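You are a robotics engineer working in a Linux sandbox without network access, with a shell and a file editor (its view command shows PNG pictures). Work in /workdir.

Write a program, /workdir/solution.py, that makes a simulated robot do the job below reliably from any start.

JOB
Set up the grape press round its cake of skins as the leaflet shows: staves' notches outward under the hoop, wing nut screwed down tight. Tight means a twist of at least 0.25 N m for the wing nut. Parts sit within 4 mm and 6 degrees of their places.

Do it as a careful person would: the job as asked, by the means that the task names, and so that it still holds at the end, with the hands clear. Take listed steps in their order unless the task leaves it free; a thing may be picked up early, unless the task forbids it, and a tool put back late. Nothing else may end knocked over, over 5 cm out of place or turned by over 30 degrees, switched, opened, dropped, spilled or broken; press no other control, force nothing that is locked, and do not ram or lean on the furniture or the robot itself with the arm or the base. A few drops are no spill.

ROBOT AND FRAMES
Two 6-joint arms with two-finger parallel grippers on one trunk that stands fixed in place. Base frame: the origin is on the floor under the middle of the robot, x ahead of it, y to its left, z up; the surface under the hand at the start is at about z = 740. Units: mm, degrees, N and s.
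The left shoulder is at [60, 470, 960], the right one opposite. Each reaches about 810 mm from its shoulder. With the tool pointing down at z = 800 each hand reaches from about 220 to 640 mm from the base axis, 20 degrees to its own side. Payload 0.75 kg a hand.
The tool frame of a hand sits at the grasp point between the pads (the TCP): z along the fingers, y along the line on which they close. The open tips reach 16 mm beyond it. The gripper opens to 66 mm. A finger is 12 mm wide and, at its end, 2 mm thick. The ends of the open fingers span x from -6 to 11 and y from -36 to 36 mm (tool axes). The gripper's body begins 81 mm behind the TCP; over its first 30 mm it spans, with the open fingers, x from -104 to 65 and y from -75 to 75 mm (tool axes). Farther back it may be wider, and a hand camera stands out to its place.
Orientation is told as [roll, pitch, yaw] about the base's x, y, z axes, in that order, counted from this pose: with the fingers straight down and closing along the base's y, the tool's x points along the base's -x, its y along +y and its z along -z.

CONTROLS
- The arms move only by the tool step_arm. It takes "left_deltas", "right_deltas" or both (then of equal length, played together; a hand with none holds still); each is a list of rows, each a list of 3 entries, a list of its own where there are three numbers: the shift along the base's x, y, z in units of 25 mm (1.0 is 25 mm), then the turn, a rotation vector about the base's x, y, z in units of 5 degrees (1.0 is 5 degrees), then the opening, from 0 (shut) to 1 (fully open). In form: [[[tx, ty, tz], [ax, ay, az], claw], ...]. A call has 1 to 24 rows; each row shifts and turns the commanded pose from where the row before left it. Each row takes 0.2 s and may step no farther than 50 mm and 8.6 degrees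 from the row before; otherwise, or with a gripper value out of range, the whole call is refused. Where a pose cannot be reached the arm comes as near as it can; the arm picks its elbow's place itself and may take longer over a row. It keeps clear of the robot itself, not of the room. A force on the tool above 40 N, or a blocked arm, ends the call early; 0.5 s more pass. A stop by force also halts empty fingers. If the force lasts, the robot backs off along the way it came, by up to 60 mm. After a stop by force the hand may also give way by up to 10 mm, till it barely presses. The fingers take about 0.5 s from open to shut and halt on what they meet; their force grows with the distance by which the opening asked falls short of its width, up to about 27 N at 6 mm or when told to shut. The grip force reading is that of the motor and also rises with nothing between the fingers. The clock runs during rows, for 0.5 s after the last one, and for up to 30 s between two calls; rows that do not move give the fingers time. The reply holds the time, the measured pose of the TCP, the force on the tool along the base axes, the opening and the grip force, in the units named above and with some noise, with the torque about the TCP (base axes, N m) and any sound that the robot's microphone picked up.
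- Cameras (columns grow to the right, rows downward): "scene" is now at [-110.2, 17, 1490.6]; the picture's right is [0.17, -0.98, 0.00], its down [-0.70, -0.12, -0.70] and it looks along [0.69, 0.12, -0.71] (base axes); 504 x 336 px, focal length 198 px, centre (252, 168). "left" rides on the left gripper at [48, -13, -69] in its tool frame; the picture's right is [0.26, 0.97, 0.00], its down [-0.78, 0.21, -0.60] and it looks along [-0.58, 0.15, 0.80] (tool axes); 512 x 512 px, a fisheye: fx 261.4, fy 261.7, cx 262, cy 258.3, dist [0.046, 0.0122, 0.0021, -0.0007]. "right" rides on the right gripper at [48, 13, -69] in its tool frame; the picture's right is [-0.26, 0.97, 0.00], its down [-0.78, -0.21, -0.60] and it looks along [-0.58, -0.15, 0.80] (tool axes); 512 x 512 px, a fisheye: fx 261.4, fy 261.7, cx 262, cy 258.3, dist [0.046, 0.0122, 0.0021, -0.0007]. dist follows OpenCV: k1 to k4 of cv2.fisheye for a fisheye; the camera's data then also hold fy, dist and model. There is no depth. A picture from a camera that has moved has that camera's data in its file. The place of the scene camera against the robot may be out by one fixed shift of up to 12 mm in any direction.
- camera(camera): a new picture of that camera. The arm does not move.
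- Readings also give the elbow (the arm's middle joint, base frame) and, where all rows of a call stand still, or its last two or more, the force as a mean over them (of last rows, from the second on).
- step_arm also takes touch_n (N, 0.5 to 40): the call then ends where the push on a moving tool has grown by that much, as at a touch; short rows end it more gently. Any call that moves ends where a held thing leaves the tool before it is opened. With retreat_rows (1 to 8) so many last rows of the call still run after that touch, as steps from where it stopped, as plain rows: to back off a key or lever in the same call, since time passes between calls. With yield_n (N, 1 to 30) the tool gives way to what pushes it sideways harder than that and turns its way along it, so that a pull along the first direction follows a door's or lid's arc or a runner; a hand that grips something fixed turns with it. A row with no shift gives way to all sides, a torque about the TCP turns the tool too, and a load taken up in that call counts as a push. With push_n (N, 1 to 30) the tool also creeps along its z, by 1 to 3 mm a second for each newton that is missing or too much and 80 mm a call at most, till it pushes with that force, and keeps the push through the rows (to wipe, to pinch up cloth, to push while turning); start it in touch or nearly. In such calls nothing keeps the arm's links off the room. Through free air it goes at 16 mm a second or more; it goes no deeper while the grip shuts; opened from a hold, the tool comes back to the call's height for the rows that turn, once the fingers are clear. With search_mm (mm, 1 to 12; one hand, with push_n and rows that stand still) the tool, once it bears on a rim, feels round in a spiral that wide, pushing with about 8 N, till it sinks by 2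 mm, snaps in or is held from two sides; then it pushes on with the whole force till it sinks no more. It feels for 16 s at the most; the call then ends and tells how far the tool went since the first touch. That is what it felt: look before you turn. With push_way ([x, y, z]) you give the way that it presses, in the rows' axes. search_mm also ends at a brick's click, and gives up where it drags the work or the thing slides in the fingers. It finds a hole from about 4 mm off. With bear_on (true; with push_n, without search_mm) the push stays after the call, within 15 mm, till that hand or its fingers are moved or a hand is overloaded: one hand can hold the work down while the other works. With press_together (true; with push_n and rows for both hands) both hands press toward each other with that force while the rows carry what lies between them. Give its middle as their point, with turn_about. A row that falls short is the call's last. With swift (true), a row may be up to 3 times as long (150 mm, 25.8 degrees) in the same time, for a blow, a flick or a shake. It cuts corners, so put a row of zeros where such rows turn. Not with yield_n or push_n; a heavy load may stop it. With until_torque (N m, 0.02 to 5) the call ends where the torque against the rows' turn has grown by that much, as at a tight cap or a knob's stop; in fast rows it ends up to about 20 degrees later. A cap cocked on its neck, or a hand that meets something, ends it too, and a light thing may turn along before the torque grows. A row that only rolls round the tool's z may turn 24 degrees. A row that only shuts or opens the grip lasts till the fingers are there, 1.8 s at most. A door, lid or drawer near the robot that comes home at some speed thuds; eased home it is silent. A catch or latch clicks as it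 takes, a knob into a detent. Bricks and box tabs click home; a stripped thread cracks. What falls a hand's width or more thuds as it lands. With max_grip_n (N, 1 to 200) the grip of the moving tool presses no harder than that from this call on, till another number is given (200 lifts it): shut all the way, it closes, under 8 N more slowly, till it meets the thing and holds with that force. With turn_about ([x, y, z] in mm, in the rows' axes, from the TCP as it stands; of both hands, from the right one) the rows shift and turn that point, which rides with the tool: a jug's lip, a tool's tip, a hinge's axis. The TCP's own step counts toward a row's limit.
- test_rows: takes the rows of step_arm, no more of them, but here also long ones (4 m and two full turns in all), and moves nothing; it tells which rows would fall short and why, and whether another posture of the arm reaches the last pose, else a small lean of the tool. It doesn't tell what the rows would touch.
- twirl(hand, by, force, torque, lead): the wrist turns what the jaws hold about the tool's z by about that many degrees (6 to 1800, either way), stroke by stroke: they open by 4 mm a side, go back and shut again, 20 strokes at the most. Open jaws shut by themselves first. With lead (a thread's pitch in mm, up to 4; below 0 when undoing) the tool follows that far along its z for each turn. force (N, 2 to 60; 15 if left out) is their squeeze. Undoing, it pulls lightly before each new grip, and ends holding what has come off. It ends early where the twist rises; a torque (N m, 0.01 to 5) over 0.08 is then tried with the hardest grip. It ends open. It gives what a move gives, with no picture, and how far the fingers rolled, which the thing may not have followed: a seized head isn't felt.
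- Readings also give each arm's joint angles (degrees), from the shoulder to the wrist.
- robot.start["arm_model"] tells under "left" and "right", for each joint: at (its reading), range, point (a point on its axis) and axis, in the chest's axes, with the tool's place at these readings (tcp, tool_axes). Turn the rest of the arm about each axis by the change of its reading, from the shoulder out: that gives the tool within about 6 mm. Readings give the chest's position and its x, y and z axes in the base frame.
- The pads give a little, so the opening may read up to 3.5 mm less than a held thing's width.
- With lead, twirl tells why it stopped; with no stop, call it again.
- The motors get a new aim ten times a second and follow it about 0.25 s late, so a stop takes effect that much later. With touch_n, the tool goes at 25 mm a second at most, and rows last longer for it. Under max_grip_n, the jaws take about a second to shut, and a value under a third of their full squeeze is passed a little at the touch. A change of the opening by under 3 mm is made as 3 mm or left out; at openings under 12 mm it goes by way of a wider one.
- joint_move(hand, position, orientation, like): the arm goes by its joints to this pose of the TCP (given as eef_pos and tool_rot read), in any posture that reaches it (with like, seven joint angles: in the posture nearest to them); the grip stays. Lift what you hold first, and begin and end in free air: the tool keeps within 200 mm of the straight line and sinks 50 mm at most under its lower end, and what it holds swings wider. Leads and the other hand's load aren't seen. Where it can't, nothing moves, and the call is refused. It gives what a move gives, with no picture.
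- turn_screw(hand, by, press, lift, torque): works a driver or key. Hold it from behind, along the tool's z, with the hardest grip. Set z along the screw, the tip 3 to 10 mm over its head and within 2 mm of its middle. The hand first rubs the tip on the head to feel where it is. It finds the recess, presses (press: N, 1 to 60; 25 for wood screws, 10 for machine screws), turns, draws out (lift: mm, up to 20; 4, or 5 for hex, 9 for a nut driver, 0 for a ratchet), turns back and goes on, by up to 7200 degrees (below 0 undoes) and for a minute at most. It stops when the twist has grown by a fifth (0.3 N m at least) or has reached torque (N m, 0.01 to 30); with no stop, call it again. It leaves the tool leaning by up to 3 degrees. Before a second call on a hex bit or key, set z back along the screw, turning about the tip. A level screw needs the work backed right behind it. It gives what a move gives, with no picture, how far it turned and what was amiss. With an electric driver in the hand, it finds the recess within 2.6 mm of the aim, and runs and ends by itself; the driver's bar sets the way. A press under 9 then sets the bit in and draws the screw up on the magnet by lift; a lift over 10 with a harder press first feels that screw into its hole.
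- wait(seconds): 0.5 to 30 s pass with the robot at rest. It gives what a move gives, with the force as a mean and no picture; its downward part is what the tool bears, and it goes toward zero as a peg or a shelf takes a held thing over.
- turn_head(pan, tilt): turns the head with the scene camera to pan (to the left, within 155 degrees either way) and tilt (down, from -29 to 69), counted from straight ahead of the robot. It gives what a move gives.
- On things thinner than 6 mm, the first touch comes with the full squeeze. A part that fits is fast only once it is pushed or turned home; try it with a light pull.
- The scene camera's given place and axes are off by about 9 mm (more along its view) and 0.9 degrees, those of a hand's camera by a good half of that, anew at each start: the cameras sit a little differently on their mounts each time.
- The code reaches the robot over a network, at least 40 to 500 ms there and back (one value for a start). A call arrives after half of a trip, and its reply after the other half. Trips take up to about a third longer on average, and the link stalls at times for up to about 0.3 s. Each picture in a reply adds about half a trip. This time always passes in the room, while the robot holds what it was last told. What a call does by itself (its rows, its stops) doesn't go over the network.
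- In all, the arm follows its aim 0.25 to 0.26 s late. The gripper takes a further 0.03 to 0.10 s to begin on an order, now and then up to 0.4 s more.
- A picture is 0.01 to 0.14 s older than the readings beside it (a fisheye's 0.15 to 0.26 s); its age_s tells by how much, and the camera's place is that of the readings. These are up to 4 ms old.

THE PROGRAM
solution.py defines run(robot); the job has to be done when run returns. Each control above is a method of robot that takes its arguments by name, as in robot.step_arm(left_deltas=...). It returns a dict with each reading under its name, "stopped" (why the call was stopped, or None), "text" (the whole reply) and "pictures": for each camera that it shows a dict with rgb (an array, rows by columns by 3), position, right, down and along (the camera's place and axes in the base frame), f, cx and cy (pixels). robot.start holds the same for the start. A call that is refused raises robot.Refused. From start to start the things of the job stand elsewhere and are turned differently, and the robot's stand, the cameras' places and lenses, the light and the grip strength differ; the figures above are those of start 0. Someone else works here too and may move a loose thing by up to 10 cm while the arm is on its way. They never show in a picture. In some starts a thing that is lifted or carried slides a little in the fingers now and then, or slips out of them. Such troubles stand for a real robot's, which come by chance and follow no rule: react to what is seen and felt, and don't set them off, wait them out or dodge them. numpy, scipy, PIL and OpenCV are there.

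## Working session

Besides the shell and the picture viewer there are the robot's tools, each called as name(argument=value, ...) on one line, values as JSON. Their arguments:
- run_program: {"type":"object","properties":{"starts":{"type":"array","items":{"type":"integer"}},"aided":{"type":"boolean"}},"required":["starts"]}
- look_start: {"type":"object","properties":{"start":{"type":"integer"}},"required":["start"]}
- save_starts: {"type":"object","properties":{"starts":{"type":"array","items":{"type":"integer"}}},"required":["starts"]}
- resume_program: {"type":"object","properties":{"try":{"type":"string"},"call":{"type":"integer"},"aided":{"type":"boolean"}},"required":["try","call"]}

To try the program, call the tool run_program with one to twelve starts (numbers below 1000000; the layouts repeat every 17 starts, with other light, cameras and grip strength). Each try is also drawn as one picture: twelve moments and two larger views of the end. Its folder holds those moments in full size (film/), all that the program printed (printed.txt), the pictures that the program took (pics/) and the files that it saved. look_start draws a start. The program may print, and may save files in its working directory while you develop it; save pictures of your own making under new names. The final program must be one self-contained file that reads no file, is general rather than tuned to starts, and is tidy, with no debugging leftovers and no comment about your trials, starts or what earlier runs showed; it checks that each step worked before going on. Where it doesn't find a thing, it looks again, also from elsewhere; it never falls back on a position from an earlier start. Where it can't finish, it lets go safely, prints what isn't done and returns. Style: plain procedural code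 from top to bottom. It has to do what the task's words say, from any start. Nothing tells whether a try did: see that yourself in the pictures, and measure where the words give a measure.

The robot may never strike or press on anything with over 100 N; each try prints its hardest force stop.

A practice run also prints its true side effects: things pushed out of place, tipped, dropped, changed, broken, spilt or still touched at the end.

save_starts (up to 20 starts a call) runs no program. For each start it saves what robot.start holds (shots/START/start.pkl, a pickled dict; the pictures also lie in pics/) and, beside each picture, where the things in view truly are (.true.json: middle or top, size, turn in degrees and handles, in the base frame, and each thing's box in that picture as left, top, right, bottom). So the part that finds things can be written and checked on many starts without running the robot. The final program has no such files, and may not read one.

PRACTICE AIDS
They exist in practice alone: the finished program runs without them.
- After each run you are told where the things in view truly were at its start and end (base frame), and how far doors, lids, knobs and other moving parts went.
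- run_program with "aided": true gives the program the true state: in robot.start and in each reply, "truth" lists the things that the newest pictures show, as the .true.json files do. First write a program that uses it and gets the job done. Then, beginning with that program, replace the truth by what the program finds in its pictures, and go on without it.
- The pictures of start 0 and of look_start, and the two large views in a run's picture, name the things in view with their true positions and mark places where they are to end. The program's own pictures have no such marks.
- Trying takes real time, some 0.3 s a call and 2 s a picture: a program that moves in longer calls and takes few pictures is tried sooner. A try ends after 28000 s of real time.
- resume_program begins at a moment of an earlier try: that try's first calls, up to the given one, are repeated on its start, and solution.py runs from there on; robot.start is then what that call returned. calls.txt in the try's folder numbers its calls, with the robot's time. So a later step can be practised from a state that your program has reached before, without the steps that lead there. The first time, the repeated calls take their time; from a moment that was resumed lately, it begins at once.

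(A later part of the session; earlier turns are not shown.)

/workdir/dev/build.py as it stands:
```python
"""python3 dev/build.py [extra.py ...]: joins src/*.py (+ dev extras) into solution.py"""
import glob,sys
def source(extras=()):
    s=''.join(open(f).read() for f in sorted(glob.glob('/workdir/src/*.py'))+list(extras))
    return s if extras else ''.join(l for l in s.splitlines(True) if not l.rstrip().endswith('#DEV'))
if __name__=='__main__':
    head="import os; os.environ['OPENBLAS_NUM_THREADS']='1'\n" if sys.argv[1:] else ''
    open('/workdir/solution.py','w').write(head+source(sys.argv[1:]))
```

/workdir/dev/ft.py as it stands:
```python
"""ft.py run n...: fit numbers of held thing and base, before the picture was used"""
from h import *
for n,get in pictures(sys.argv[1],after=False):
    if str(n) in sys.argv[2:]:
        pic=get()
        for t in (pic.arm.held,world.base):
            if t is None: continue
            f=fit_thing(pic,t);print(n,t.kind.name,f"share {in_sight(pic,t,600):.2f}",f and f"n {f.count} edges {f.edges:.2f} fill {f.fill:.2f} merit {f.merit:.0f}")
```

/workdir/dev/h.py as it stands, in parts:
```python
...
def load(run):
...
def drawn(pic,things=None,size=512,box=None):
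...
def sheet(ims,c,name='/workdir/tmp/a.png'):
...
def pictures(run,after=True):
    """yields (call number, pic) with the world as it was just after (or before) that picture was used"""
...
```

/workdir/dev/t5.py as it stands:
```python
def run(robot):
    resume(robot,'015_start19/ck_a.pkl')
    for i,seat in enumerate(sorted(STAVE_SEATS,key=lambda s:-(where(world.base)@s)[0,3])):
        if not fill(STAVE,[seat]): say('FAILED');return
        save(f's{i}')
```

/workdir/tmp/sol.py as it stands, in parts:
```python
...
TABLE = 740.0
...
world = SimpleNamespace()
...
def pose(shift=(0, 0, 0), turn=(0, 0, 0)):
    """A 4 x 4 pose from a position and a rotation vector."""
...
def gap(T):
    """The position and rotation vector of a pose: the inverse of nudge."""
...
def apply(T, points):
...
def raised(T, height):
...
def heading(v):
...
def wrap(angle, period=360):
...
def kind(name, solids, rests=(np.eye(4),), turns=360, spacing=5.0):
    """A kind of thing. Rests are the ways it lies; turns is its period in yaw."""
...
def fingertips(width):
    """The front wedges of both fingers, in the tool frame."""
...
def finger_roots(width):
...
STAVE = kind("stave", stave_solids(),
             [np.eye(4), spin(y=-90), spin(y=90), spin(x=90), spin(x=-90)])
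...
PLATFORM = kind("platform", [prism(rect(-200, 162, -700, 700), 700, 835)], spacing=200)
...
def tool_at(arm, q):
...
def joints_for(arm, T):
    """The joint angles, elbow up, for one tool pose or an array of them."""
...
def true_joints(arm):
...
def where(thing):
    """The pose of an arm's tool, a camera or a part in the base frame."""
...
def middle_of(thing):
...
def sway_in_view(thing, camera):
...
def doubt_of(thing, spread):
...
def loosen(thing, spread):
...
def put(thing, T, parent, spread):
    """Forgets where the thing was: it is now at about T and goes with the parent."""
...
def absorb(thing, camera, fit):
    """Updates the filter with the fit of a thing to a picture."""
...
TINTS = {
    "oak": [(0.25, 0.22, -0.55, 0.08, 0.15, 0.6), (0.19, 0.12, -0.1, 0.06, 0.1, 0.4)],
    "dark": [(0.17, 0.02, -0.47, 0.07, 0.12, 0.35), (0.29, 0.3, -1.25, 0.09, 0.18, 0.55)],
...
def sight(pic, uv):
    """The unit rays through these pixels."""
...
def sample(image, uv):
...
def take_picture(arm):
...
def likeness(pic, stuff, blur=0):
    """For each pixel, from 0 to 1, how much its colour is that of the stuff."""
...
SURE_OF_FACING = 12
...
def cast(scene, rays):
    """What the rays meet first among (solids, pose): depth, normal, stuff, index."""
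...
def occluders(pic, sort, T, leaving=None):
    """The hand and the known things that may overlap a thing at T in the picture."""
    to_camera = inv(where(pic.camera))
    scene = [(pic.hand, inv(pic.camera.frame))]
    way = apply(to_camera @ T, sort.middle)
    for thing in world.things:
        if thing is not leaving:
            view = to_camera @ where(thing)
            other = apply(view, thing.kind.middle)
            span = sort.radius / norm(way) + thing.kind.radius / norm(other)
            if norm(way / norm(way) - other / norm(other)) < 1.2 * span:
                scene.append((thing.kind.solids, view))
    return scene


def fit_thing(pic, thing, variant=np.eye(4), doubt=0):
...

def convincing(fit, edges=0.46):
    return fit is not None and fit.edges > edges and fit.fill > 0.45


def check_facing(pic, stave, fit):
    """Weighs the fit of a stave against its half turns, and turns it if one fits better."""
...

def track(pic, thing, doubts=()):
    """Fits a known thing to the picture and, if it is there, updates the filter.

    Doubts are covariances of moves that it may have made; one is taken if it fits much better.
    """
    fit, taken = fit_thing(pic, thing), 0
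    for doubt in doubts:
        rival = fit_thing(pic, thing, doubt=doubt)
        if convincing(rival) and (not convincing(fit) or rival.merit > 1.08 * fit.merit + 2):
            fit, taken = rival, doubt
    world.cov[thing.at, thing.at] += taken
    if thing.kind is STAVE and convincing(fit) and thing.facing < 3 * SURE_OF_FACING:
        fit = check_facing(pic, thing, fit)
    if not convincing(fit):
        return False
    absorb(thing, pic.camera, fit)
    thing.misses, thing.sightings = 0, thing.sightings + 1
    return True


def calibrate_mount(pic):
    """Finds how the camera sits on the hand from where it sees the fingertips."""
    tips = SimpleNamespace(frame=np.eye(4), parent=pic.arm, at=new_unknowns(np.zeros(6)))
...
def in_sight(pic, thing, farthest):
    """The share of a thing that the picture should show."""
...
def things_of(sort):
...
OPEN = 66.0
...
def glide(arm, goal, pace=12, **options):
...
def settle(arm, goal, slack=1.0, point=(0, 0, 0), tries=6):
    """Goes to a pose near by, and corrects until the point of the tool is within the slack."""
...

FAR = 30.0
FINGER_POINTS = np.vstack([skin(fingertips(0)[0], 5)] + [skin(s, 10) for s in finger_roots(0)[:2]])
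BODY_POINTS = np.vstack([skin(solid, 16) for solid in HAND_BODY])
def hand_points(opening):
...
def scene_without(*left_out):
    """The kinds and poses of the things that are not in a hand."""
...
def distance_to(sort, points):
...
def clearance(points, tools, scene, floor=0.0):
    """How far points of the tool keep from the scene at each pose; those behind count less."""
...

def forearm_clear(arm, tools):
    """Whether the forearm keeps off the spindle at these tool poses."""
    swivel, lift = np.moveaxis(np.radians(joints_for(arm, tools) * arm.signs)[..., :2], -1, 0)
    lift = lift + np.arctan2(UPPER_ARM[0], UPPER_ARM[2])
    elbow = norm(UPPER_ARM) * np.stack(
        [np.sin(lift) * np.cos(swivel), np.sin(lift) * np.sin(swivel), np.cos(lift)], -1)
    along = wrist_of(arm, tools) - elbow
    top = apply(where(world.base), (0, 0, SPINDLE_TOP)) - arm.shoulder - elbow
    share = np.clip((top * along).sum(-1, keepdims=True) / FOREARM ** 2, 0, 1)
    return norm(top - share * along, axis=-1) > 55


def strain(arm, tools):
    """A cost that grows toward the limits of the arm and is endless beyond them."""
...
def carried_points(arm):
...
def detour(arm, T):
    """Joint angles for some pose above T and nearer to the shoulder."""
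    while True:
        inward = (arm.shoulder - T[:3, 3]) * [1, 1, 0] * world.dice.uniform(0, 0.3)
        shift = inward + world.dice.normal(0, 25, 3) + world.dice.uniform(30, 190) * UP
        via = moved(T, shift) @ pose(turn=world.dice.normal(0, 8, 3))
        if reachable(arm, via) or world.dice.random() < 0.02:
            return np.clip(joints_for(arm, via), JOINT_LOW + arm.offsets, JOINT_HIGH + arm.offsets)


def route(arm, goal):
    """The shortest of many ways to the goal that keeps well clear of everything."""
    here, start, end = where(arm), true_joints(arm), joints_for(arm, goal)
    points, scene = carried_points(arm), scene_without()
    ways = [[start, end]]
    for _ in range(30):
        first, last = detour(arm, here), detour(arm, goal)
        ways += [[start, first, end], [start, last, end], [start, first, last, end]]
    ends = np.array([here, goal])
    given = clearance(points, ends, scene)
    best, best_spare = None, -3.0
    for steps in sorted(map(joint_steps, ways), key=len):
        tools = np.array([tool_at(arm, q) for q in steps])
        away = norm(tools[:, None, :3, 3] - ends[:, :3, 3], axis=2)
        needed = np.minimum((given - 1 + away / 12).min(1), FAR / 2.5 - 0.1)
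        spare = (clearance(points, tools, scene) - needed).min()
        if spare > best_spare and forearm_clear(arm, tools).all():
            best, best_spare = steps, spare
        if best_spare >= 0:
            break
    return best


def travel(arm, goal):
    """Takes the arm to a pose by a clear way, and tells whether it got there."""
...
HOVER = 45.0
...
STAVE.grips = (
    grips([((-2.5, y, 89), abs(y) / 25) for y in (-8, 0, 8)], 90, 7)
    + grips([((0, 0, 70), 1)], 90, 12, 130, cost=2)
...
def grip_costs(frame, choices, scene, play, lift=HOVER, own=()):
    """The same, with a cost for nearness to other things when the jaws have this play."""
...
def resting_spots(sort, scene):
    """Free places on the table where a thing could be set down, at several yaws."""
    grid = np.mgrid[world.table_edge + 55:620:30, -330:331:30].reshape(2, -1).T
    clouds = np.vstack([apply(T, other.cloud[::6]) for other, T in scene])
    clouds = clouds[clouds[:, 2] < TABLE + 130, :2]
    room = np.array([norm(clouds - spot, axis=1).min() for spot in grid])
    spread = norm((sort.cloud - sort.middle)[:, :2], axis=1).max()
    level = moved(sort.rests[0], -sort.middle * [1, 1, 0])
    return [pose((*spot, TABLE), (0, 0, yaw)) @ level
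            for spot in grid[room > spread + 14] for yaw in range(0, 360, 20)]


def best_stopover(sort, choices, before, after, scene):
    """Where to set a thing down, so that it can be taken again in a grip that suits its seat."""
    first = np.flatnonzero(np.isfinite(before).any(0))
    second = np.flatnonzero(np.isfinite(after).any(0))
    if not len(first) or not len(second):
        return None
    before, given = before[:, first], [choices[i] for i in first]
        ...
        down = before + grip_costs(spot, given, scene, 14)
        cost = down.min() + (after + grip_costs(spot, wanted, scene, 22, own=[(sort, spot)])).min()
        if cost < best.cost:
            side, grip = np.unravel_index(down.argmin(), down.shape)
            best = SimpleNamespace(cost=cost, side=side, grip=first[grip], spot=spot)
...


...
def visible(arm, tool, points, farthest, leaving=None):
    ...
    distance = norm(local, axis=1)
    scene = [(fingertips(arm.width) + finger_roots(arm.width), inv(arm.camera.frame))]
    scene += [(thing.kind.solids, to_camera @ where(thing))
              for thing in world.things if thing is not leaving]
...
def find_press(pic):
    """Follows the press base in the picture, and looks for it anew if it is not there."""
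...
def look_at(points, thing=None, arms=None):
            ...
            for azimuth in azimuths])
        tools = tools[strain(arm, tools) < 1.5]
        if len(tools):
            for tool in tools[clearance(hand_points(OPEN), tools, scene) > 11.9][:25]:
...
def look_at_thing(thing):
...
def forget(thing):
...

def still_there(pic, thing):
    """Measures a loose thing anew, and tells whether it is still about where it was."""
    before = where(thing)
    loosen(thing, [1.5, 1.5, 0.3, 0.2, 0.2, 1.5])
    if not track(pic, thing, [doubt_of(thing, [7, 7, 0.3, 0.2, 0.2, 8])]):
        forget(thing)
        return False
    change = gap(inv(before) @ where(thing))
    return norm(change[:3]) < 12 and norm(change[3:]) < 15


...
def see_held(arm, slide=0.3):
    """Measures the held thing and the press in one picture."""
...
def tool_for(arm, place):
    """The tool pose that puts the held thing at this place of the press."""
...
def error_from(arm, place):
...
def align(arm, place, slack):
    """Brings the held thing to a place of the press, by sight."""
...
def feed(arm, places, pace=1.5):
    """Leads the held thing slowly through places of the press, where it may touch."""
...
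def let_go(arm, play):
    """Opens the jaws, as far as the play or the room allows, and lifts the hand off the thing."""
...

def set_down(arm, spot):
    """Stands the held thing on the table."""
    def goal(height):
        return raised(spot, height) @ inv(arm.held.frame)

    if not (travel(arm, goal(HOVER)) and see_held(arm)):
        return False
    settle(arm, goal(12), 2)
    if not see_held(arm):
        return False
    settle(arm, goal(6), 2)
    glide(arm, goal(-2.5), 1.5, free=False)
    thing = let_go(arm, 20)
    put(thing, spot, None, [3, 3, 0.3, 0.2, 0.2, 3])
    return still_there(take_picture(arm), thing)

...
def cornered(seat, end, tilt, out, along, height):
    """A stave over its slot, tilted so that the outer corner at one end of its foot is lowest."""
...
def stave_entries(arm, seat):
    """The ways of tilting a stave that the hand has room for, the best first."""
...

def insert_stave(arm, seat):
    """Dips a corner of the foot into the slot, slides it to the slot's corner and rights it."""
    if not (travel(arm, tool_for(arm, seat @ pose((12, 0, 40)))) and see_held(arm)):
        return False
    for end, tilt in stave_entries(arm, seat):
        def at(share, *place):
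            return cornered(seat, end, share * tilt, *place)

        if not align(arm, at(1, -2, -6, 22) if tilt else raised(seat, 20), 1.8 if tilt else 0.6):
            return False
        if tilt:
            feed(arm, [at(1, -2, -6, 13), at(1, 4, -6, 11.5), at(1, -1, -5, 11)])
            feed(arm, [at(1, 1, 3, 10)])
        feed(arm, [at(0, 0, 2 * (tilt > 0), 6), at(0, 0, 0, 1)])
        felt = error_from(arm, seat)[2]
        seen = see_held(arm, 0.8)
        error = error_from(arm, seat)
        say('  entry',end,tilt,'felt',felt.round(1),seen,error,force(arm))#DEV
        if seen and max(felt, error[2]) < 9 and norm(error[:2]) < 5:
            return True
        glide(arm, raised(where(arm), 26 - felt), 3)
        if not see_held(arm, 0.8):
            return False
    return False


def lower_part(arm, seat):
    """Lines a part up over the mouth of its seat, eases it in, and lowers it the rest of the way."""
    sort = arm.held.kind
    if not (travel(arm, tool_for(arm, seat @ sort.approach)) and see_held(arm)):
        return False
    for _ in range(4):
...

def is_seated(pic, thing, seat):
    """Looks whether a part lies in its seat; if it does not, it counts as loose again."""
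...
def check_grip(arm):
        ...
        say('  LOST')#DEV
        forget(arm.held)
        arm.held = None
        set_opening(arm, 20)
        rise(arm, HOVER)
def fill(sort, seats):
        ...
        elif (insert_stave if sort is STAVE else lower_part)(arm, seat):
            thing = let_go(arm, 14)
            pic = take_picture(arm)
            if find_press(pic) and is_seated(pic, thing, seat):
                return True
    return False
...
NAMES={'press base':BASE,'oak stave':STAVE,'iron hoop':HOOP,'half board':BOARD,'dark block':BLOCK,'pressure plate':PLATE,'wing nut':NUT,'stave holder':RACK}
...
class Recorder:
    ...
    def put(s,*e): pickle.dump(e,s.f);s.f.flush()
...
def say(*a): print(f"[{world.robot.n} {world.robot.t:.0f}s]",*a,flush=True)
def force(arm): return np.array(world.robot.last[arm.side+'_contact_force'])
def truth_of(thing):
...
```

```bash
cd /workdir; python3 dev/pv.py 021 119 152 130 5 280; cat > /tmp/x.py <<'E'
import sys;sys.path.insert(0,'/workdir/dev')
from h import *
for n,get in pictures('021'):
    if n in (101,105,109,216,225,137,141):
        pic=get();t=pic.arm.held;T=inv(where(pic.camera))@where(t)
        uv=np.mgrid[0:512:2,0:512:2].reshape(2,-1).T.astype(float);rays=sight(pic,uv)
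        d,nr,st,ow=cast([(t.kind.solids,T)]+occluders(pic,t.kind,where(t),t),rays)
        m=ow==0;ti=sample(pic.tint,uv[m]);rgb=sample(pic.smooth,uv[m]);li=sample(likeness(pic,'oak'),uv[m])
        o=np.argsort(ti[:,2]);print(n,pic.arm.white.round(2).tolist())
        for part in np.array_split(o,3): print('   ',np.median(rgb[part],0),np.median(ti[part],0).round(2).tolist(),ti[part].std(0).round(2).tolist(),li[part].mean().round(2))
E
python3 /tmp/x.py
```

```text
101 [0.18000000715255737, 0.3400000035762787, 4.400000095367432]
    [47.4 28.2 12.6] [0.30000001192092896, 0.3499999940395355, -1.0299999713897705] [0.05999999865889549, 0.09000000357627869, 0.25999999046325684] 0.67
    [65.4 40.8 20. ] [0.27000001072883606, 0.30000001192092896, -0.6899999976158142] [0.029999999329447746, 0.05000000074505806, 0.12999999523162842] 0.97
    [85.  61.7 39.9] [0.15000000596046448, 0.09000000357627869, -0.2800000011920929] [0.07000000029802322, 0.10000000149011612, 0.17000000178813934] 0.83
105 [0.18000000715255737, 0.3400000035762787, 4.400000095367432]
    [37.5 22.1 10.7] [0.30000001192092896, 0.3499999940395355, -1.2300000190734863] [0.05999999865889549, 0.17000000178813934, 0.3100000023841858] 0.43
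    [54.  32.2 14.6] [0.30000001192092896, 0.36000001430511475, -0.9100000262260437] [0.03999999910593033, 0.07000000029802322, 0.05000000074505806] 0.8
    [62.4 37.7 18.6] [0.28999999165534973, 0.30000001192092896, -0.75] [0.05999999865889549, 0.12999999523162842, 0.20999999344348907] 0.91
109 [0.18000000715255737, 0.3400000035762787, 4.400000095367432]
    [24.5 13.3  5.7] [0.3700000047683716, 0.30000001192092896, -1.6299999952316284] [0.07000000029802322, 0.2199999988079071, 0.27000001072883606] 0.1
    [41.2 23.6  9.9] [0.33000001311302185, 0.4099999964237213, -1.190000057220459] [0.05999999865889549, 0.10999999940395355, 0.09000000357627869] 0.35
    [47.1 27.8 12.1] [0.3100000023841858, 0.36000001430511475, -1.0499999523162842] [0.05999999865889549, 0.10999999940395355, 0.15000000596046448] 0.68
137 [0.18000000715255737, 0.3400000035762787, 4.400000095367432]
    [26.1 15.1  6.3] [0.2800000011920929, 0.2800000011920929, -1.559999942779541] [0.10999999940395355, 0.1599999964237213, 0.46000000834465027] 0.3
    [29.1 28.1 24.7] [-0.15000000596046448, -0.23000000417232513, -0.9900000095367432] [0.03999999910593033, 0.03999999910593033, 0.019999999552965164] 0.01
    [31.7 30.6 27.3] [-0.15000000596046448, -0.23000000417232513, -0.9100000262260437] [0.12999999523162842, 0.12999999523162842, 0.3100000023841858] 0.19
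141 [0.18000000715255737, 0.3400000035762787, 4.400000095367432]
    [25.5 14.6  6.2] [0.2800000011920929, 0.2800000011920929, -1.590000033378601] [0.10000000149011612, 0.15000000596046448, 0.46000000834465027] 0.31
    [29.3 28.  24.6] [-0.14000000059604645, -0.2199999988079071, -0.9900000095367432] [0.07999999821186066, 0.09000000357627869, 0.05000000074505806] 0.03
    [32.8 31.9 28.6] [-0.15000000596046448, -0.23999999463558197, -0.8799999952316284] [0.12999999523162842, 0.15000000596046448, 0.30000001192092896] 0.21
216 [0.18000000715255737, 0.3400000035762787, 4.400000095367432]
    [23.9 12.9  5.6] [0.3499999940395355, 0.2800000011920929, -1.659999966621399] [0.05999999865889549, 0.20999999344348907, 0.27000001072883606] 0.11
    [40.  22.9  9.6] [0.33000001311302185, 0.4000000059604645, -1.2100000381469727] [0.05999999865889549, 0.11999999731779099, 0.07999999821186066] 0.35
    [46.4 27.5 12.2] [0.30000001192092896, 0.36000001430511475, -1.0499999523162842] [0.05000000074505806, 0.12999999523162842, 0.15000000596046448] 0.69
225 [0.18000000715255737, 0.3400000035762787, 4.400000095367432]
    [24.1 13.3  5.7] [0.36000001430511475, 0.28999999165534973, -1.6399999856948853] [0.07000000029802322, 0.20999999344348907, 0.25999999046325684] 0.11
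    [40.8 23.5  9.8] [0.33000001311302185, 0.4099999964237213, -1.190000057220459] [0.05999999865889549, 0.11999999731779099, 0.09000000357627869] 0.37
    [47.3 27.9 12.7] [0.30000001192092896, 0.36000001430511475, -1.0399999618530273] [0.05999999865889549, 0.11999999731779099, 0.15000000596046448] 0.7
```

View /workdir/tmp/a.png

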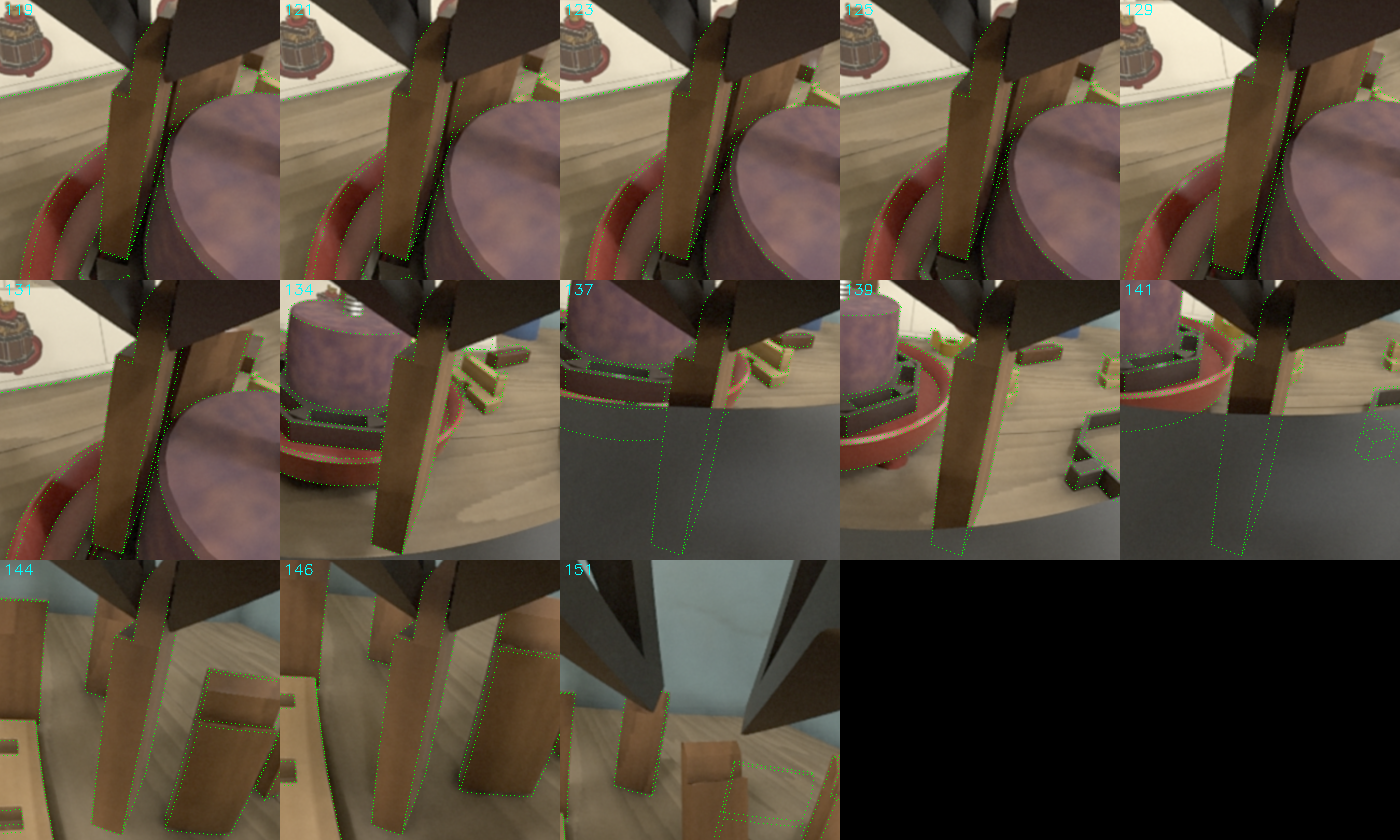

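```bash
cd /workdir; cat > dev/hv.py <<'E'
"""hv.py run lo hi: held estimate against truth, in the base's axes relative to the press"""
from h import *
for n,get in pictures(sys.argv[1]):
    if int(sys.argv[2])<=n<=int(sys.argv[3]):
        pic=get();t=pic.arm.held
        if t is None: continue
        c=min([x for x in world.robot.truth if NAMES.get(x['name']) is t.kind],key=lambda x:norm(middle_of(t)-x['centre']),default=None)
        b=[x for x in world.robot.truth if x['name']=='press base']
        if c is None: print(n,'-');continue
        T=where(t);G=sway_in_view(t,pic.camera);sd=np.sqrt(np.diag(G@world.cov@G.T))
        print(n,'est-true',middle_of(t)-c['centre'],'base',where(world.base)[:2,3]-b[0]['centre'][:2] if b else '','tilt',c['tilt'],np.degrees(np.arccos(T[2,2])).round(1),'yaw',wrap(heading(T[:3,0])-c['yaw'],t.kind.turns).round(1),'grip',gap(t.frame@pic.arm.grip.tool)[[0,2,3]],'sd',sd)
E
python3 dev/hv.py 021 100 260; python3 - <<'E'
import sys;sys.path.insert(0,'/workdir/dev')
from h import *
L=load('021');print([r for n,k,r in L if n=='camera'][10]['truth'][1])
E
```

```text
101 est-true [-1.7  2.5  0.4] base [-1.1 -0.1] tilt 0 0.3 yaw 0.1 grip [-0.5 -1.  -0. ] sd [0.2 0.3 0.4 0.3 0.2 0.3]
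103 est-true [-1.7  1.6  0.4] base [-1.  -0.2] tilt 1 0.1 yaw 0.1 grip [-0.2 -1.2  0. ] sd [0.2 0.3 0.3 0.3 0.1 0.2]
105 est-true [-1.   1.1  1.2] base [-0.9 -0.2] tilt 8 7.0 yaw 0.1 grip [-0.5 -1.2  0.1] sd [0.2 0.3 0.3 0.2 0.1 0.2]
109 est-true [-0.4  0.4  0.7] base [-0.7 -0.1] tilt 2 0.5 yaw -0.7 grip [-0.5 -1.2  0.1] sd [0.9 3.2 0.9 2.  0.6 0.6]
111 est-true [-1.   1.   1.2] base [-0.7 -0.1] tilt 2 1.2 yaw 0.0 grip [-0.7 -1.1 -0.1] sd [0.2 0.3 0.4 0.3 0.1 0.2]
113 est-true [-1.5  0.8  0.9] base [-1.  -0.5] tilt 8 7.3 yaw 0.0 grip [-0.7 -1.1 -0. ] sd [0.2 0.3 0.3 0.2 0.1 0.2]
115 est-true [-1.3  0.8  1.1] base [-0.6 -0.5] tilt 8 7.4 yaw 0.2 grip [-0.8 -1.1  0. ] sd [0.2 0.3 0.3 0.2 0.1 0.2]
119 est-true [-1.3  0.3  0. ] base [-0.6 -0.3] tilt 7 5.2 yaw -0.8 grip [-1.7 -0.7 -0.2] sd [0.2 0.5 0.3 0.4 0.1 0.2]
121 est-true [-0.7  0.8  0.5] base [-0.5 -0.3] tilt 7 6.1 yaw -0.5 grip [-2.  -0.8 -0.2] sd [0.2 0.3 0.3 0.3 0.1 0.2]
123 est-true [-0.5  0.9  0.7] base [-0.6 -0. ] tilt 5 4.0 yaw -0.7 grip [-1.9 -0.9 -0.1] sd [0.1 0.2 0.3 0.3 0.1 0.2]
125 est-true [-0.6  1.6  0.3] base [-0.4  0.1] tilt 5 4.4 yaw -0.6 grip [-1.9 -0.9 -0.1] sd [0.1 0.2 0.2 0.2 0.1 0.2]
129 est-true [-0.5  0.7 -0. ] base [-0.4  0.2] tilt 8 6.3 yaw -0.4 grip [-3.2  0.1  0.1] sd [0.2 0.5 0.3 0.5 0.1 0.2]
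131 est-true [-0.5  1.2  0.4] base [-0.4  0.4] tilt 8 6.2 yaw -0.3 grip [-3.2  0.1  0.1] sd [0.9 3.2 0.9 2.1 0.6 0.6]
134 est-true [-2.3  3.5  0.4] base [-0.6  0.2] tilt 1 0.7 yaw -1.4 grip [-4.   0.2  0. ] sd [0.1 0.2 0.2 0.3 0.1 0.2]
137 est-true [-2.1  2.7  0.7] base [-1. -0.] tilt 1 0.1 yaw -0.8 grip [-4.   0.2  0. ] sd [0.4 1.2 0.4 0.8 0.2 0.3]
139 est-true [-2.3  1.9  0.4] base [-0.6 -0.3] tilt 1 0.5 yaw -0.8 grip [-4.3  0.5 -0. ] sd [0.2 0.5 0.3 0.4 0.1 0.2]
141 est-true [-2.1  1.3  0.6] base [-0.7 -0.4] tilt 1 0.4 yaw -0.8 grip [-4.3  0.5  0. ] sd [0.4 1.3 0.4 0.9 0.3 0.3]
144 est-true [-2.8  2.7  1.2] base [-0.7 -0.4] tilt 1 0.6 yaw -0.7 grip [-4.1  0.2 -0. ] sd [0.1 0.2 0.2 0.3 0.1 0.2]
146 est-true [-2.5  3.1  1.1] base [-0.7 -0.4] tilt 0 0.2 yaw -0.0 grip [-4.   0.  -0.1] sd [0.1 0.2 0.2 0.2 0.1 0.2]
208 est-true [-3.1  1.8  1.2] base [-0.9  0.2] tilt 0 0.7 yaw -0.1 grip [-0.1 -1.7  0.2] sd [0.2 0.3 0.4 0.3 0.2 0.2]
210 est-true [-1.7  2.   0.8] base [-0.9  0.1] tilt 2 0.9 yaw 0.2 grip [-0.  -1.5  0.2] sd [0.2 0.3 0.3 0.3 0.1 0.2]
212 est-true [-1.4  1.3  1. ] base [-0.8 -0. ] tilt 8 7.1 yaw -0.4 grip [-0.2 -1.5  0.2] sd [0.1 0.3 0.3 0.2 0.1 0.2]
216 est-true [-0.5 -0.2  0.6] base [-0.8  0.1] tilt 3 0.4 yaw -0.5 grip [-0.2 -1.5  0.2] sd [0.9 3.2 0.9 2.  0.6 0.6]
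218 est-true [-1.6  1.4  1.4] base [-0.8  0. ] tilt 3 2.1 yaw -0.3 grip [-0.6 -1.4  0.1] sd [0.2 0.3 0.4 0.3 0.1 0.2]
221 est-true [-1.3  1.3  0.9] base [-0.8 -0. ] tilt 8 7.3 yaw 0.1 grip [-0.7 -1.3  0.1] sd [0.1 0.2 0.3 0.2 0.1 0.2]
225 est-true [ 0.3 -0.6  0.4] base [-0.8  0.1] tilt 2 0.5 yaw -0.6 grip [-0.7 -1.3  0.1] sd [0.9 3.2 0.9 2.  0.6 0.6]
227 est-true [-1.6  1.2  0.9] base [-0.7 -0. ] tilt 3 2.0 yaw -0.3 grip [-1.  -1.1  0.1] sd [0.2 0.3 0.4 0.3 0.1 0.2]
229 est-true [0.1 1.7 0.8] base [-0.8 -0.1] tilt 5 4.3 yaw -0.5 grip [-1.1 -1.   0.1] sd [0.1 0.2 0.3 0.2 0.1 0.2]
233 est-true [ 1.3 -2.1  0.9] base [-1.7 -0. ] tilt 3 2.3 yaw -0.4 grip [-1.1 -1.   0.1] sd [0.9 3.2 0.9 2.  0.6 0.6]
235 est-true [-0.7  1.2  0.3] base [-1.7 -0. ] tilt 3 1.8 yaw -0.4 grip [-1.6 -1.  -0.1] sd [0.2 0.7 0.4 0.6 0.2 0.2]
239 est-true [-1.   1.4  0.5] base [-1.7  0.2] tilt 6 6.9 yaw -0.6 grip [-1.6 -1.  -0.1] sd [0.4 1.4 0.5 1.  0.3 0.3]
241 est-true [-2.   0.7 -0.1] base [-1.7  0.2] tilt 2 1.1 yaw 0.1 grip [-1.7 -0.9 -0.1] sd [0.1 0.3 0.3 0.3 0.1 0.2]
243 est-true [-0.8  1.9  0.7] base [-1.7  0. ] tilt 8 7.0 yaw 0.0 grip [-1.7 -0.9 -0. ] sd [0.1 0.2 0.3 0.3 0.1 0.2]
247 est-true [-0.4  0.4  0.5] base [-1.7  0.4] tilt 3 0.4 yaw -0.3 grip [-1.7 -0.9 -0. ] sd [0.9 3.2 0.9 2.  0.6 0.6]
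249 est-true [-1.7  0.7 -0.2] base [-1.7  0.2] tilt 2 1.3 yaw 0.0 grip [-1.8 -0.9  0. ] sd [0.2 0.3 0.3 0.3 0.1 0.2]
252 est-true [-1.3  1.3  1. ] base [-1.5  0.1] tilt 8 7.2 yaw -0.1 grip [-1.8 -0.9  0.1] sd [0.1 0.2 0.3 0.3 0.1 0.2]
256 est-true [ 1.9 -1.4  1.3] base [-1.6  0.3] tilt 5 2.2 yaw -0.5 grip [-1.8 -0.9  0.1] sd [0.9 3.2 0.9 2.  0.6 0.6]
258 est-true [ 1.5 -2.1  0.9] base [-1.7  0.3] tilt 5 1.9 yaw -0.3 grip [-1.8 -0.9  0.1] sd [1.3 4.5 1.2 2.8 0.8 0.8]
260 est-true [-2.   0.9  1.6] base [-1.4  0.2] tilt 7 5.7 yaw -0.5 grip [-3.2 -0.5  0. ] sd [0.2 0.3 0.3 0.3 0.1 0.2]
{'name': 'oak stave', 'centre': [545.0, 164.0, 791.0], 'size': [12.0, 38.0, 102.0], 'yaw': -133.0, 'tilt': 0, 'foot_top_z': [740.0, 842.0]}
```

```bash
cd /workdir; cat > dev/ed.py <<'E'
def sub(f,a,b):
    f='/workdir/src/'+[x for x in __import__('os').listdir('/workdir/src') if x.startswith(f)][0]
    s=open(f).read(); assert s.count(a)==1,(f,s.count(a),a); open(f,'w').write(s.replace(a,b))
def redo(f,name,new):
    """replaces the function of this name"""
    import re
    f='/workdir/src/'+[x for x in __import__('os').listdir('/workdir/src') if x.startswith(f)][0]
    s=open(f).read(); m=re.search(r'^def '+name+r'\(.*?(?=\n\n\n|\n\Z)',s,re.S|re.M); assert m,name
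    open(f,'w').write(s[:m.start()]+new.strip('\n')+s[m.end():] if new else s[:m.start()].rstrip('\n')+s[m.end():])
E
python3 - <<'E'
import sys;sys.path.insert(0,'/workdir/dev')
from ed import *
sub('d','''(0.19, 0.12, -0.1, 0.06, 0.1, 0.4)],''','''(0.19, 0.12, -0.1, 0.06, 0.1, 0.4),
            (0.34, 0.36, -1.3, 0.07, 0.18, 0.5)],''')
sub('d','''    scene = [(pic.hand, inv(pic.camera.frame))]
    way =''','''    scene = [(pic.hand, inv(pic.camera.frame)), (PLATFORM.solids, to_camera)]
    way =''')
redo('d','convincing','''
def convincing(fit, edges=0.46, fill=0.45):
    return fit is not None and fit.edges > edges and fit.fill > fill''')
redo('d','track','''
def track(pic, thing, doubts=()):
    """Fits a known thing to the picture and, if it is there, updates the filter.

    Doubts are covariances of moves that it may have made; one is taken if it fits much better.
    """
    bar = (0.46, 0.45) if thing.parent is None else (0.42, 0.3)
    fit, taken = fit_thing(pic, thing), 0
    for doubt in doubts:
        rival = fit_thing(pic, thing, doubt=doubt)
        if convincing(rival, *bar) and (fit is None or rival.merit > fit.merit + abs(fit.merit) / 12 + 2):
            fit, taken = rival, doubt
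    if not convincing(fit, *bar):
        return False
    world.cov[thing.at, thing.at] += taken
    if thing.kind is STAVE and thing.parent is None and thing.facing < 3 * SURE_OF_FACING:
        fit = check_facing(pic, thing, fit)
        if not convincing(fit):
            return False
    absorb(thing, pic.camera, fit)
    thing.misses, thing.sightings = 0, thing.sightings + 1
    return True''')
sub('g','(-2.5, y, 89)','(-2.5, y, 91.5)')
sub('g','np.mgrid[world.table_edge + 55:620:30','np.mgrid[max(world.table_edge + 55, 260):620:30')
sub('f','FAR = 30.0\n','FAR, OVERHEAD = 30.0, 115.0\n')
sub('f','''def forearm_clear(''','''def height_of(points, tools):
    """How high over the table the lowest of these points is at each pose."""
    return (tools[:, 2, :3] @ points.T).min(1) + tools[:, 2, 3] - TABLE


def forearm_clear(''')
sub('f','world.dice.uniform(0, 0.3)','world.dice.uniform(0, 0.55) ** 2')
redo('f','route','''
def route(arm, goal):
    """The shortest of many ways that keeps well clear of everything, and if it can, above it."""
    here, start, end = where(arm), true_joints(arm), joints_for(arm, goal)
    points, scene = carried_points(arm), scene_without()
    ways = [[start, end]]
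    for _ in range(30):
        first, last = detour(arm, here), detour(arm, goal)
        ways += [[start, first, end], [start, last, end], [start, first, last, end]]
    ends = np.array([here, goal])
    given, heights = clearance(points, ends, scene), height_of(points, ends)
    best, least = None, np.inf
    for steps in sorted(map(joint_steps, ways), key=len):
        tools = np.array([tool_at(arm, q) for q in steps])
        away = tools[:, None, :3, 3] - ends[:, :3, 3]
        high = np.minimum((heights - 15 + norm(away[..., :2], axis=2)).min(1), OVERHEAD)
        fault = max((high - height_of(points, tools)).max(), 0) / 25
        if fault < least and forearm_clear(arm, tools).all():
            needed = np.minimum((given - 1 + norm(away, axis=2) / 12).min(1), FAR / 2.5 - 0.1)
            lack = max((needed - clearance(points, tools, scene)).max(), 0)
            if lack < 3 and fault + lack < least:
                best, least = steps, fault + lack
    return best''')
sub('h','''        tools = tools[strain(arm, tools) < 1.5]
''','''        tools = tools[(strain(arm, tools) < 1.5) & (height_of(hand_points(OPEN), tools) > OVERHEAD)]
''')
sub('h','''    scene = [(fingertips(arm.width) + finger_roots(arm.width), inv(arm.camera.frame))]
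''','''    scene = [(fingertips(OPEN) + finger_roots(OPEN), inv(arm.camera.frame)),
             (PLATFORM.solids, to_camera)]
''')
redo('i','forget','''
def call_in_doubt(thing):
    """Has a loose thing looked at again before it is trusted."""
    thing.sightings, thing.visits = 1, 0
    world.unseen[:] = True''')
redo('i','still_there','''
def still_there(pic, thing):
    """Measures a loose thing anew, and tells whether it is still about where it was."""
    before = where(thing)
    loosen(thing, [1.5, 1.5, 0.3, 0.2, 0.2, 1.5])
    if not track(pic, thing, [doubt_of(thing, [7, 7, 0.3, 0.2, 0.2, 8])]):
        call_in_doubt(thing)
        return False
    change = gap(inv(before) @ where(thing))
    return norm(change[:3]) < 12 and norm(change[3:]) < 15''')
redo('j','insert_stave','''
def insert_stave(arm, seat):
    """Dips a corner of the foot into the slot, slides it to the slot's corner and rights it."""
    if not (travel(arm, tool_for(arm, seat @ pose((12, 0, 40)))) and see_held(arm)):
        return False
    for end, tilt in stave_entries(arm, seat):
        def at(share, *place):
            return cornered(seat, end, share * tilt, *place)

        if not align(arm, at(1, -2, -6, 22) if tilt else raised(seat, 20), 1.8 if tilt else 0.6):
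            return False
        if tilt:
            feed(arm, [at(1, -2, -6, 13), at(1, 4, -6, 12), at(1, -3, -6, 12), at(1, 4, -6, 11),
                       at(1, 0, -5, 11)])
            f1=error_from(arm,at(1,0,0,0))[:3]#DEV
            feed(arm, [at(1, 1, 3, 10)])
            f2=error_from(arm,at(1,0,0,0))[:3]#DEV
        feed(arm, [at(0, 0, 2 * (tilt > 0), 8)])
        f3=error_from(arm,seat)[:3],force(arm)#DEV
        if error_from(arm, seat)[2] < 14:
            feed(arm, [at(0, 0, 0, 1)])
        felt = error_from(arm, seat)[2]
        seen = see_held(arm, 0.8)
        error = error_from(arm, seat)
        say('  entry',end,tilt,*((f1,f2) if tilt else ()),*f3,'felt',felt.round(1),seen,error[:3])#DEV
        if max(felt, error[2]) < 9 and norm(error[:2]) < 6 and arm.width > 2.5:
            return True
        glide(arm, raised(where(arm), 26 - felt), 3)
        if not see_held(arm, 0.8):
            return False
    return False''')
redo('j','is_seated','''
def is_seated(arm, thing, seat):
    """Looks whether a part lies in its seat; if it does not, it counts as loose again."""
    put(thing, where(world.base) @ seat, world.base, [1, 1, 0.5, 1, 1, 1.5])
    for attempt in range(3):
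        pic = look_at_thing(thing) if attempt else take_picture(arm)
        if pic and find_press(pic) and track(pic, thing, [doubt_of(thing, [3, 3, 5, 4, 4, 5])] * 2):
            error = gap(inv(seat @ pose(thing.kind.middle)) @ thing.frame @ pose(thing.kind.middle))
            say('  seated?',error,truth_of(thing))#DEV
            if norm(error[:3]) < 3.2 and norm(error[3:]) < 5:
                return True
            break
        say('  not seen in seat')#DEV
    put(thing, where(thing), None, [1, 1, 1, 1, 1, 1])
    call_in_doubt(thing)
    return False''')
sub('j','''            thing = let_go(arm, 14)
            pic = take_picture(arm)
            if find_press(pic) and is_seated(pic, thing, seat):
''','''            if is_seated(arm, let_go(arm, 14), seat):
''')
sub('j','''        forget(arm.held)
        arm.held = None
''','''        world.things.remove(arm.held)
        arm.held, world.unseen[:] = None, True
''')
E
cat > /tmp/x.py <<'E'
import sys;sys.path.insert(0,'/workdir/dev')
from h import *
for n,get in pictures('021',after=False):
    if n in (151,):
        pic=get();t=min(things_of(STAVE),key=lambda t:norm(middle_of(t)-[401,270,791]));print(middle_of(t),[x['centre'] for x in world.robot.truth if x['name']=='oak stave'])
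        loosen(t,[1.5,1.5,.3,.2,.2,1.5]);f=fit_thing(pic,t);print(f.count,f.edges,f.fill,f.merit,in_sight(pic,t,600));sheet([drawn(pic,size=600)],1)
E
python3 /tmp/x.py; python3 dev/ft.py 021 109 216 225 137
```

```text
[401. 270. 791.] [[545.0, 164.0, 791.0], [364.0, 379.0, 791.0], [529.0, 265.0, 791.0], [452.0, 421.0, 791.0], [428.0, -13.0, 817.0], [448.0, 240.0, 746.0], [455.0, 331.0, 747.0], [467.0, 144.0, 746.0]]
145 0.16297912021675323 0.6136406251248352 -29.63077104162376 0.8536585365853658
109 stave share 0.80 n 149 edges 0.75 fill 0.73 merit 71
109 press base share 0.51 n 632 edges 0.52 fill 0.58 merit 128
137 stave share 0.56 n 146 edges 0.41 fill 0.37 merit 15
137 press base share 0.61 n 583 edges 0.51 fill 0.65 merit 111
216 stave share 0.78 n 154 edges 0.67 fill 0.71 merit 59
216 press base share 0.51 n 606 edges 0.53 fill 0.61 merit 140
225 stave share 0.76 n 155 edges 0.72 fill 0.71 merit 70
225 press base share 0.46 n 596 edges 0.53 fill 0.61 merit 130
```

```bash
cd /workdir; python3 dev/pv.py 021 144 155 256 4 350; cat > /tmp/x.py <<'E'
import sys;sys.path.insert(0,'/workdir/dev')
from h import *
for n,get in pictures('021',after=False):
    if n in (144,146,151):
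        pic=get();arm=pic.arm;T=where(arm);print(n,T[:3,3],T[:3,2].round(2),where(pic.camera)[:3,3],[x['centre'] for x in world.robot.truth if x['name']=='oak stave'])
        P=hand_points(arm.width)
        for k,F in scene_without():
            d=distance_to(k,apply(inv(F)@T,P))
            if d.min()<25: print('   ',k.name,F[:3,3],d.min().round(1),P[d.argmin()])
E
python3 /tmp/x.py
```

```text
144 [393.  257.9 884.8] [ 0.5  0.6 -0.7] [357.  194.7 892.5] [[545.0, 164.0, 791.0], [364.0, 379.0, 791.0], [529.0, 265.0, 791.0], [452.0, 421.0, 791.0], [428.0, -13.0, 817.0], [403.0, 267.0, 838.0], [456.0, 266.0, 791.0], [445.0, 198.0, 791.0]]
146 [394.6 259.2 847.6] [ 0.5  0.6 -0.7] [358.3 196.2 855.3] [[545.0, 164.0, 791.0], [364.0, 379.0, 791.0], [529.0, 265.0, 791.0], [452.0, 421.0, 791.0], [428.0, -13.0, 817.0], [404.0, 268.0, 801.0], [456.0, 266.0, 791.0], [445.0, 198.0, 791.0]]
    stave [453.8 267.8 740.1] 22.7 [-0.3 -3.1 12.5]
151 [398.6 255.7 883.8] [ 0.5  0.6 -0.7] [361.6 193.1 891. ] [[545.0, 164.0, 791.0], [364.0, 379.0, 791.0], [529.0, 265.0, 791.0], [452.0, 421.0, 791.0], [428.0, -13.0, 817.0], [448.0, 240.0, 746.0], [455.0, 331.0, 747.0], [467.0, 144.0, 746.0]]
```

View /workdir/tmp/a.png

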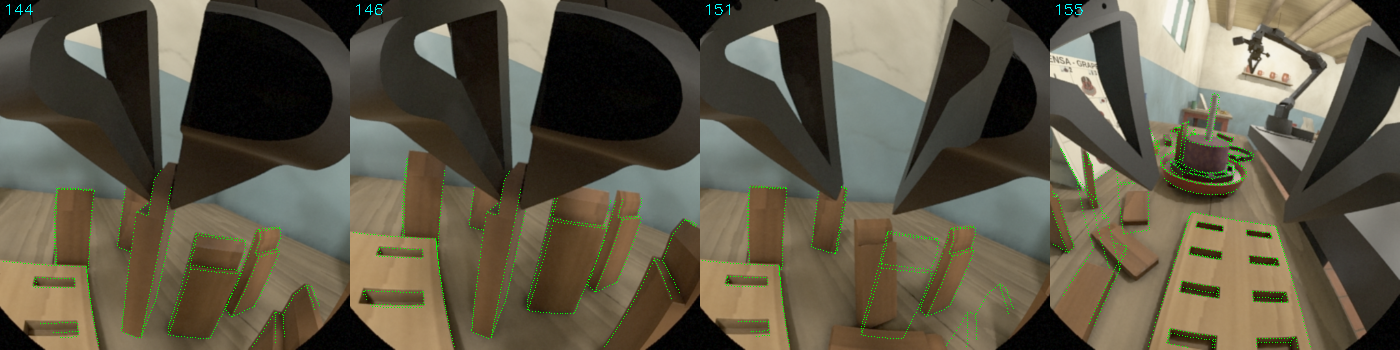

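```bash
cd /workdir; python3 - <<'E'
import sys;sys.path.insert(0,'/workdir/dev')
from ed import *
redo('i','set_down','''
def set_down(arm, spot):
    """Stands the held thing on the table, without pressing: a stave tips at a touch."""
    def goal(height):
        return raised(spot, height) @ inv(arm.held.frame)

    if not (travel(arm, goal(HOVER)) and see_held(arm)):
        return False
    settle(arm, goal(10), 2)
    see_held(arm)
    settle(arm, goal(2.2), 1.2, arm.held.frame[:3, 3])
    say('  before release',gap(inv(spot)@where(arm.held)),force(arm))#DEV
    thing = let_go(arm, 20)
    put(thing, spot, None, [3, 3, 0.3, 0.2, 0.2, 3])
    return still_there(take_picture(arm), thing)''')
sub('g','''    spread = norm((sort.cloud - sort.middle)[:, :2], axis=1).max()
''','''    spread = norm((sort.cloud - sort.middle)[:, :2], axis=1).max()
''')
sub('g','''        cost = down.min() + (after + grip_costs(spot, wanted, scene, 22, own=[(sort, spot)])).min()
''','''        cost = down.min() + (after + grip_costs(spot, wanted, scene, 22, own=[(sort, spot)])).min()
        cost += sum(other is STAVE and norm((T - spot)[:3, 3]) < 110 for other, T in scene) / 2
''')
E
python3 dev/build.py dev/rec.py dev/t5.py
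```

```text
(no output)
```

resume_program(try="015_start19", call=46, aided=true)

```text
start 19: the program ran to its end; ended at 598 s after 288 calls; force stops 0; side effects: press stave is still touched; picture: runs/022_start19/film.png
truly, at the start (base frame, mm): press base middle [367.0, -8.0, 840.0], turned -94.0 degrees; oak stave middle [545.0, 164.0, 791.0], turned -133.0 degrees; oak stave middle [364.0, 379.0, 791.0], turned 102.0 degrees; oak stave middle [529.0, 265.0, 791.0], turned -96.0 degrees; oak stave middle [452.0, 421.0, 791.0], turned 55.0 degrees; oak stave middle [223.0, -50.0, 791.0], turned 30.0 degrees; oak stave middle [425.0, 127.0, 791.0], turned 91.0 degrees; oak stave middle [456.0, 266.0, 791.0], turned -121.0 degrees; oak stave middle [445.0, 198.0, 791.0], turned 122.0 degrees; iron hoop middle [272.0, -273.0, 749.0], turned -86.0 degrees; half board middle [431.0, -173.0, 760.0], turned -83.0 degrees; dark block middle [536.0, -280.0, 752.0], turned -68.0 degrees; half board middle [451.0, -391.0, 760.0], turned 1.0 degrees; dark block middle [305.0, -527.0, 752.0], turned -48.0 degrees; pressure plate middle [559.0, -530.0, 750.0], turned 104.0 degrees; wing nut middle [538.0, -134.0, 757.0], turned -96.0 degrees
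truly, at the end (base frame, mm): press base middle [368.0, -9.0, 840.0], turned -94.0 degrees; oak stave middle [545.0, 164.0, 791.0], turned -133.0 degrees; oak stave middle [363.0, -70.0, 817.0], turned -94.0 degrees; oak stave middle [328.0, 37.0, 817.0], turned 131.0 degrees; oak stave middle [373.0, 51.0, 817.0], turned 86.0 degrees; oak stave middle [429.0, -14.0, 817.0], turned -4.0 degrees; oak stave middle [414.0, 30.0, 817.0], turned 41.0 degrees; oak stave middle [310.0, 55.0, 895.0], turned 127.0 degrees; oak stave middle [408.0, -56.0, 817.0], turned -49.0 degrees; iron hoop middle [272.0, -273.0, 749.0], turned -86.0 degrees; half board middle [431.0, -173.0, 760.0], turned -83.0 degrees; dark block middle [536.0, -280.0, 752.0], turned -68.0 degrees; half board middle [451.0, -391.0, 760.0], turned 1.0 degrees; dark block middle [305.0, -527.0, 752.0], turned -48.0 degrees; pressure plate middle [559.0, -530.0, 750.0], turned 104.0 degrees; wing nut middle [538.0, -134.0, 757.0], turned -96.0 degrees
12. ] [-1.  -0.8  8.7] [-0.3 -2.2  6.3] [ 4.8 -6.9 -1.5] felt 2.2 True [-0.4  0.4  1.7]
[105 235s]   seated? [-0.3  0.4  0.4 -0.5  0.1 -0.1] ('true-base', array([46., 39., 77.]), 41.0, 0, 'est', array([46.2, 40.1, 77.4]))
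[105 235s] checkpoint s1
[105 235s] stave left 7 lean 0.0 turn 0 cost 9.0 stop [443.8 199.4 791. ]
[118 262s]   pick True 5.8 [ 0.1  0.4 -0.3  0.2 -0.1 -0.2] [ 0.  -0.4 -2. ]
[124 278s]   before release [ 0.4 -0.3  2.4  0.   0.1  0.2] [0.8 0.  2.1]
[127 281s]   set down True [260.  90.]
[127 281s] stave right 7 lean 30.0 turn 0 cost 2.7  [259.4  90.4 791. ]
[148 314s]   pick True 5.8 [ 0.1  0.2 -1.6  0.4 -0.4 -0. ] [-0.3  0.5 -4.3]
[162 339s]   entry 1 1 [-0.7 -6.2 12.5] [-0.1 -0.7 10. ] [1.1 0.7 6.3] [ 4.1  4.5 -1.7] felt 1.6 True [0.5 0.5 1.5]
[165 342s]   seated? [ 0.2 -0.2  0.3  0.6 -0.1  0. ] ('true-base', array([ 40., -47.,  77.]), -49.0, 0, 'est', array([ 40. , -47. ,  77.2]))
[165 342s] checkpoint s2
[165 342s] stave left 7 lean 40.0 turn 0 cost 2.8  [449.8 423.2 791. ]
[181 368s]   pick True 5.8 [-0.5 -0.1 -1.  -0.3 -0.6  0.1] [-0.4  0.3 -3.2]
[197 395s]   entry -1 1 [-1.   5.7 12. ] [-0.8  1.2 10.2] [-0.1 -0.4  7.3] [-0.8  1.7  1.5] felt 2.1 True [-0.2  0.3  1.2]
[200 399s]   seated? [-0.2  0.5  0.3 -0.7 -0.1  0.2] ('true-base', array([ 5., 60., 77.]), 86.0, 0, 'est', array([ 4.6, 61.1, 77.4]))
[200 399s] checkpoint s3
[200 399s] stave left 7 lean 40.0 turn 0 cost 3.1  [361.6 380.5 790.9]
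[214 419s]   pick True 5.8 [-0.2 -0.1 -0.3 -0.2  0.8 -0.2] [ 0.2 -1.  -3.8]
[231 454s]   entry 1 1 [ 0.1 -5.1 13.1] [ 0.   1.5 12.3] [-0.3  2.9  6.3] [ 3.9 -8.8 -1.2] felt 1.8 True [1.1 2.1 3.5]
[234 457s]   seated? [-1.3  0.2  0.3  0.1 -0.8 -0.3] ('true-base', array([ -5., -60.,  77.]), -94.0, 0, 'est', array([ -3.7, -60.2,  77.2]))
[234 457s] checkpoint s4
[234 457s] stave left 7 lean 20.0 turn 0 cost 3.0  [528.5 266.4 790.9]
[250 482s]   pick True 5.8 [ 0.2  0.2 -1.  -0.1  0.  -0.5] [-0.5 -0.3 -2.9]
[262 507s]   entry 1 1 [-2.1 -7.9 11.6] [-0.9 -0.8 12.7] [-0.5  0.9  8.5] [-2.7  4.8 -0.5] felt 3.0 True [-0.3  0.2  2.5]
[265 511s]   seated? [ 0.3 -0.2 -4.8  6.5  2.5 -1.7] ('true-base', array([-40.,  47.,  77.]), 131.0, 0, 'est', array([-40.5,  46.5,  72.2]))
[269 519s] stave left 7 lean 0.0 turn 0 cost 5.9  [454.  267.4 791. ]
[282 536s]   pick True 5.8 [-0.7  0.4  0.3  0.6  0.4 -0.3] [ 1.5 -1.1 -3.1]
[312 579s]   entry 1 1 [-3.2 -9.6 13.8] [-3.6 -8.3 13.3] [-2.5 -4.  13.7] [-4.   4.4 -0.5] felt 5.8 True [-10.5   2.5  -2.1]
[334 598s] FAILED
```

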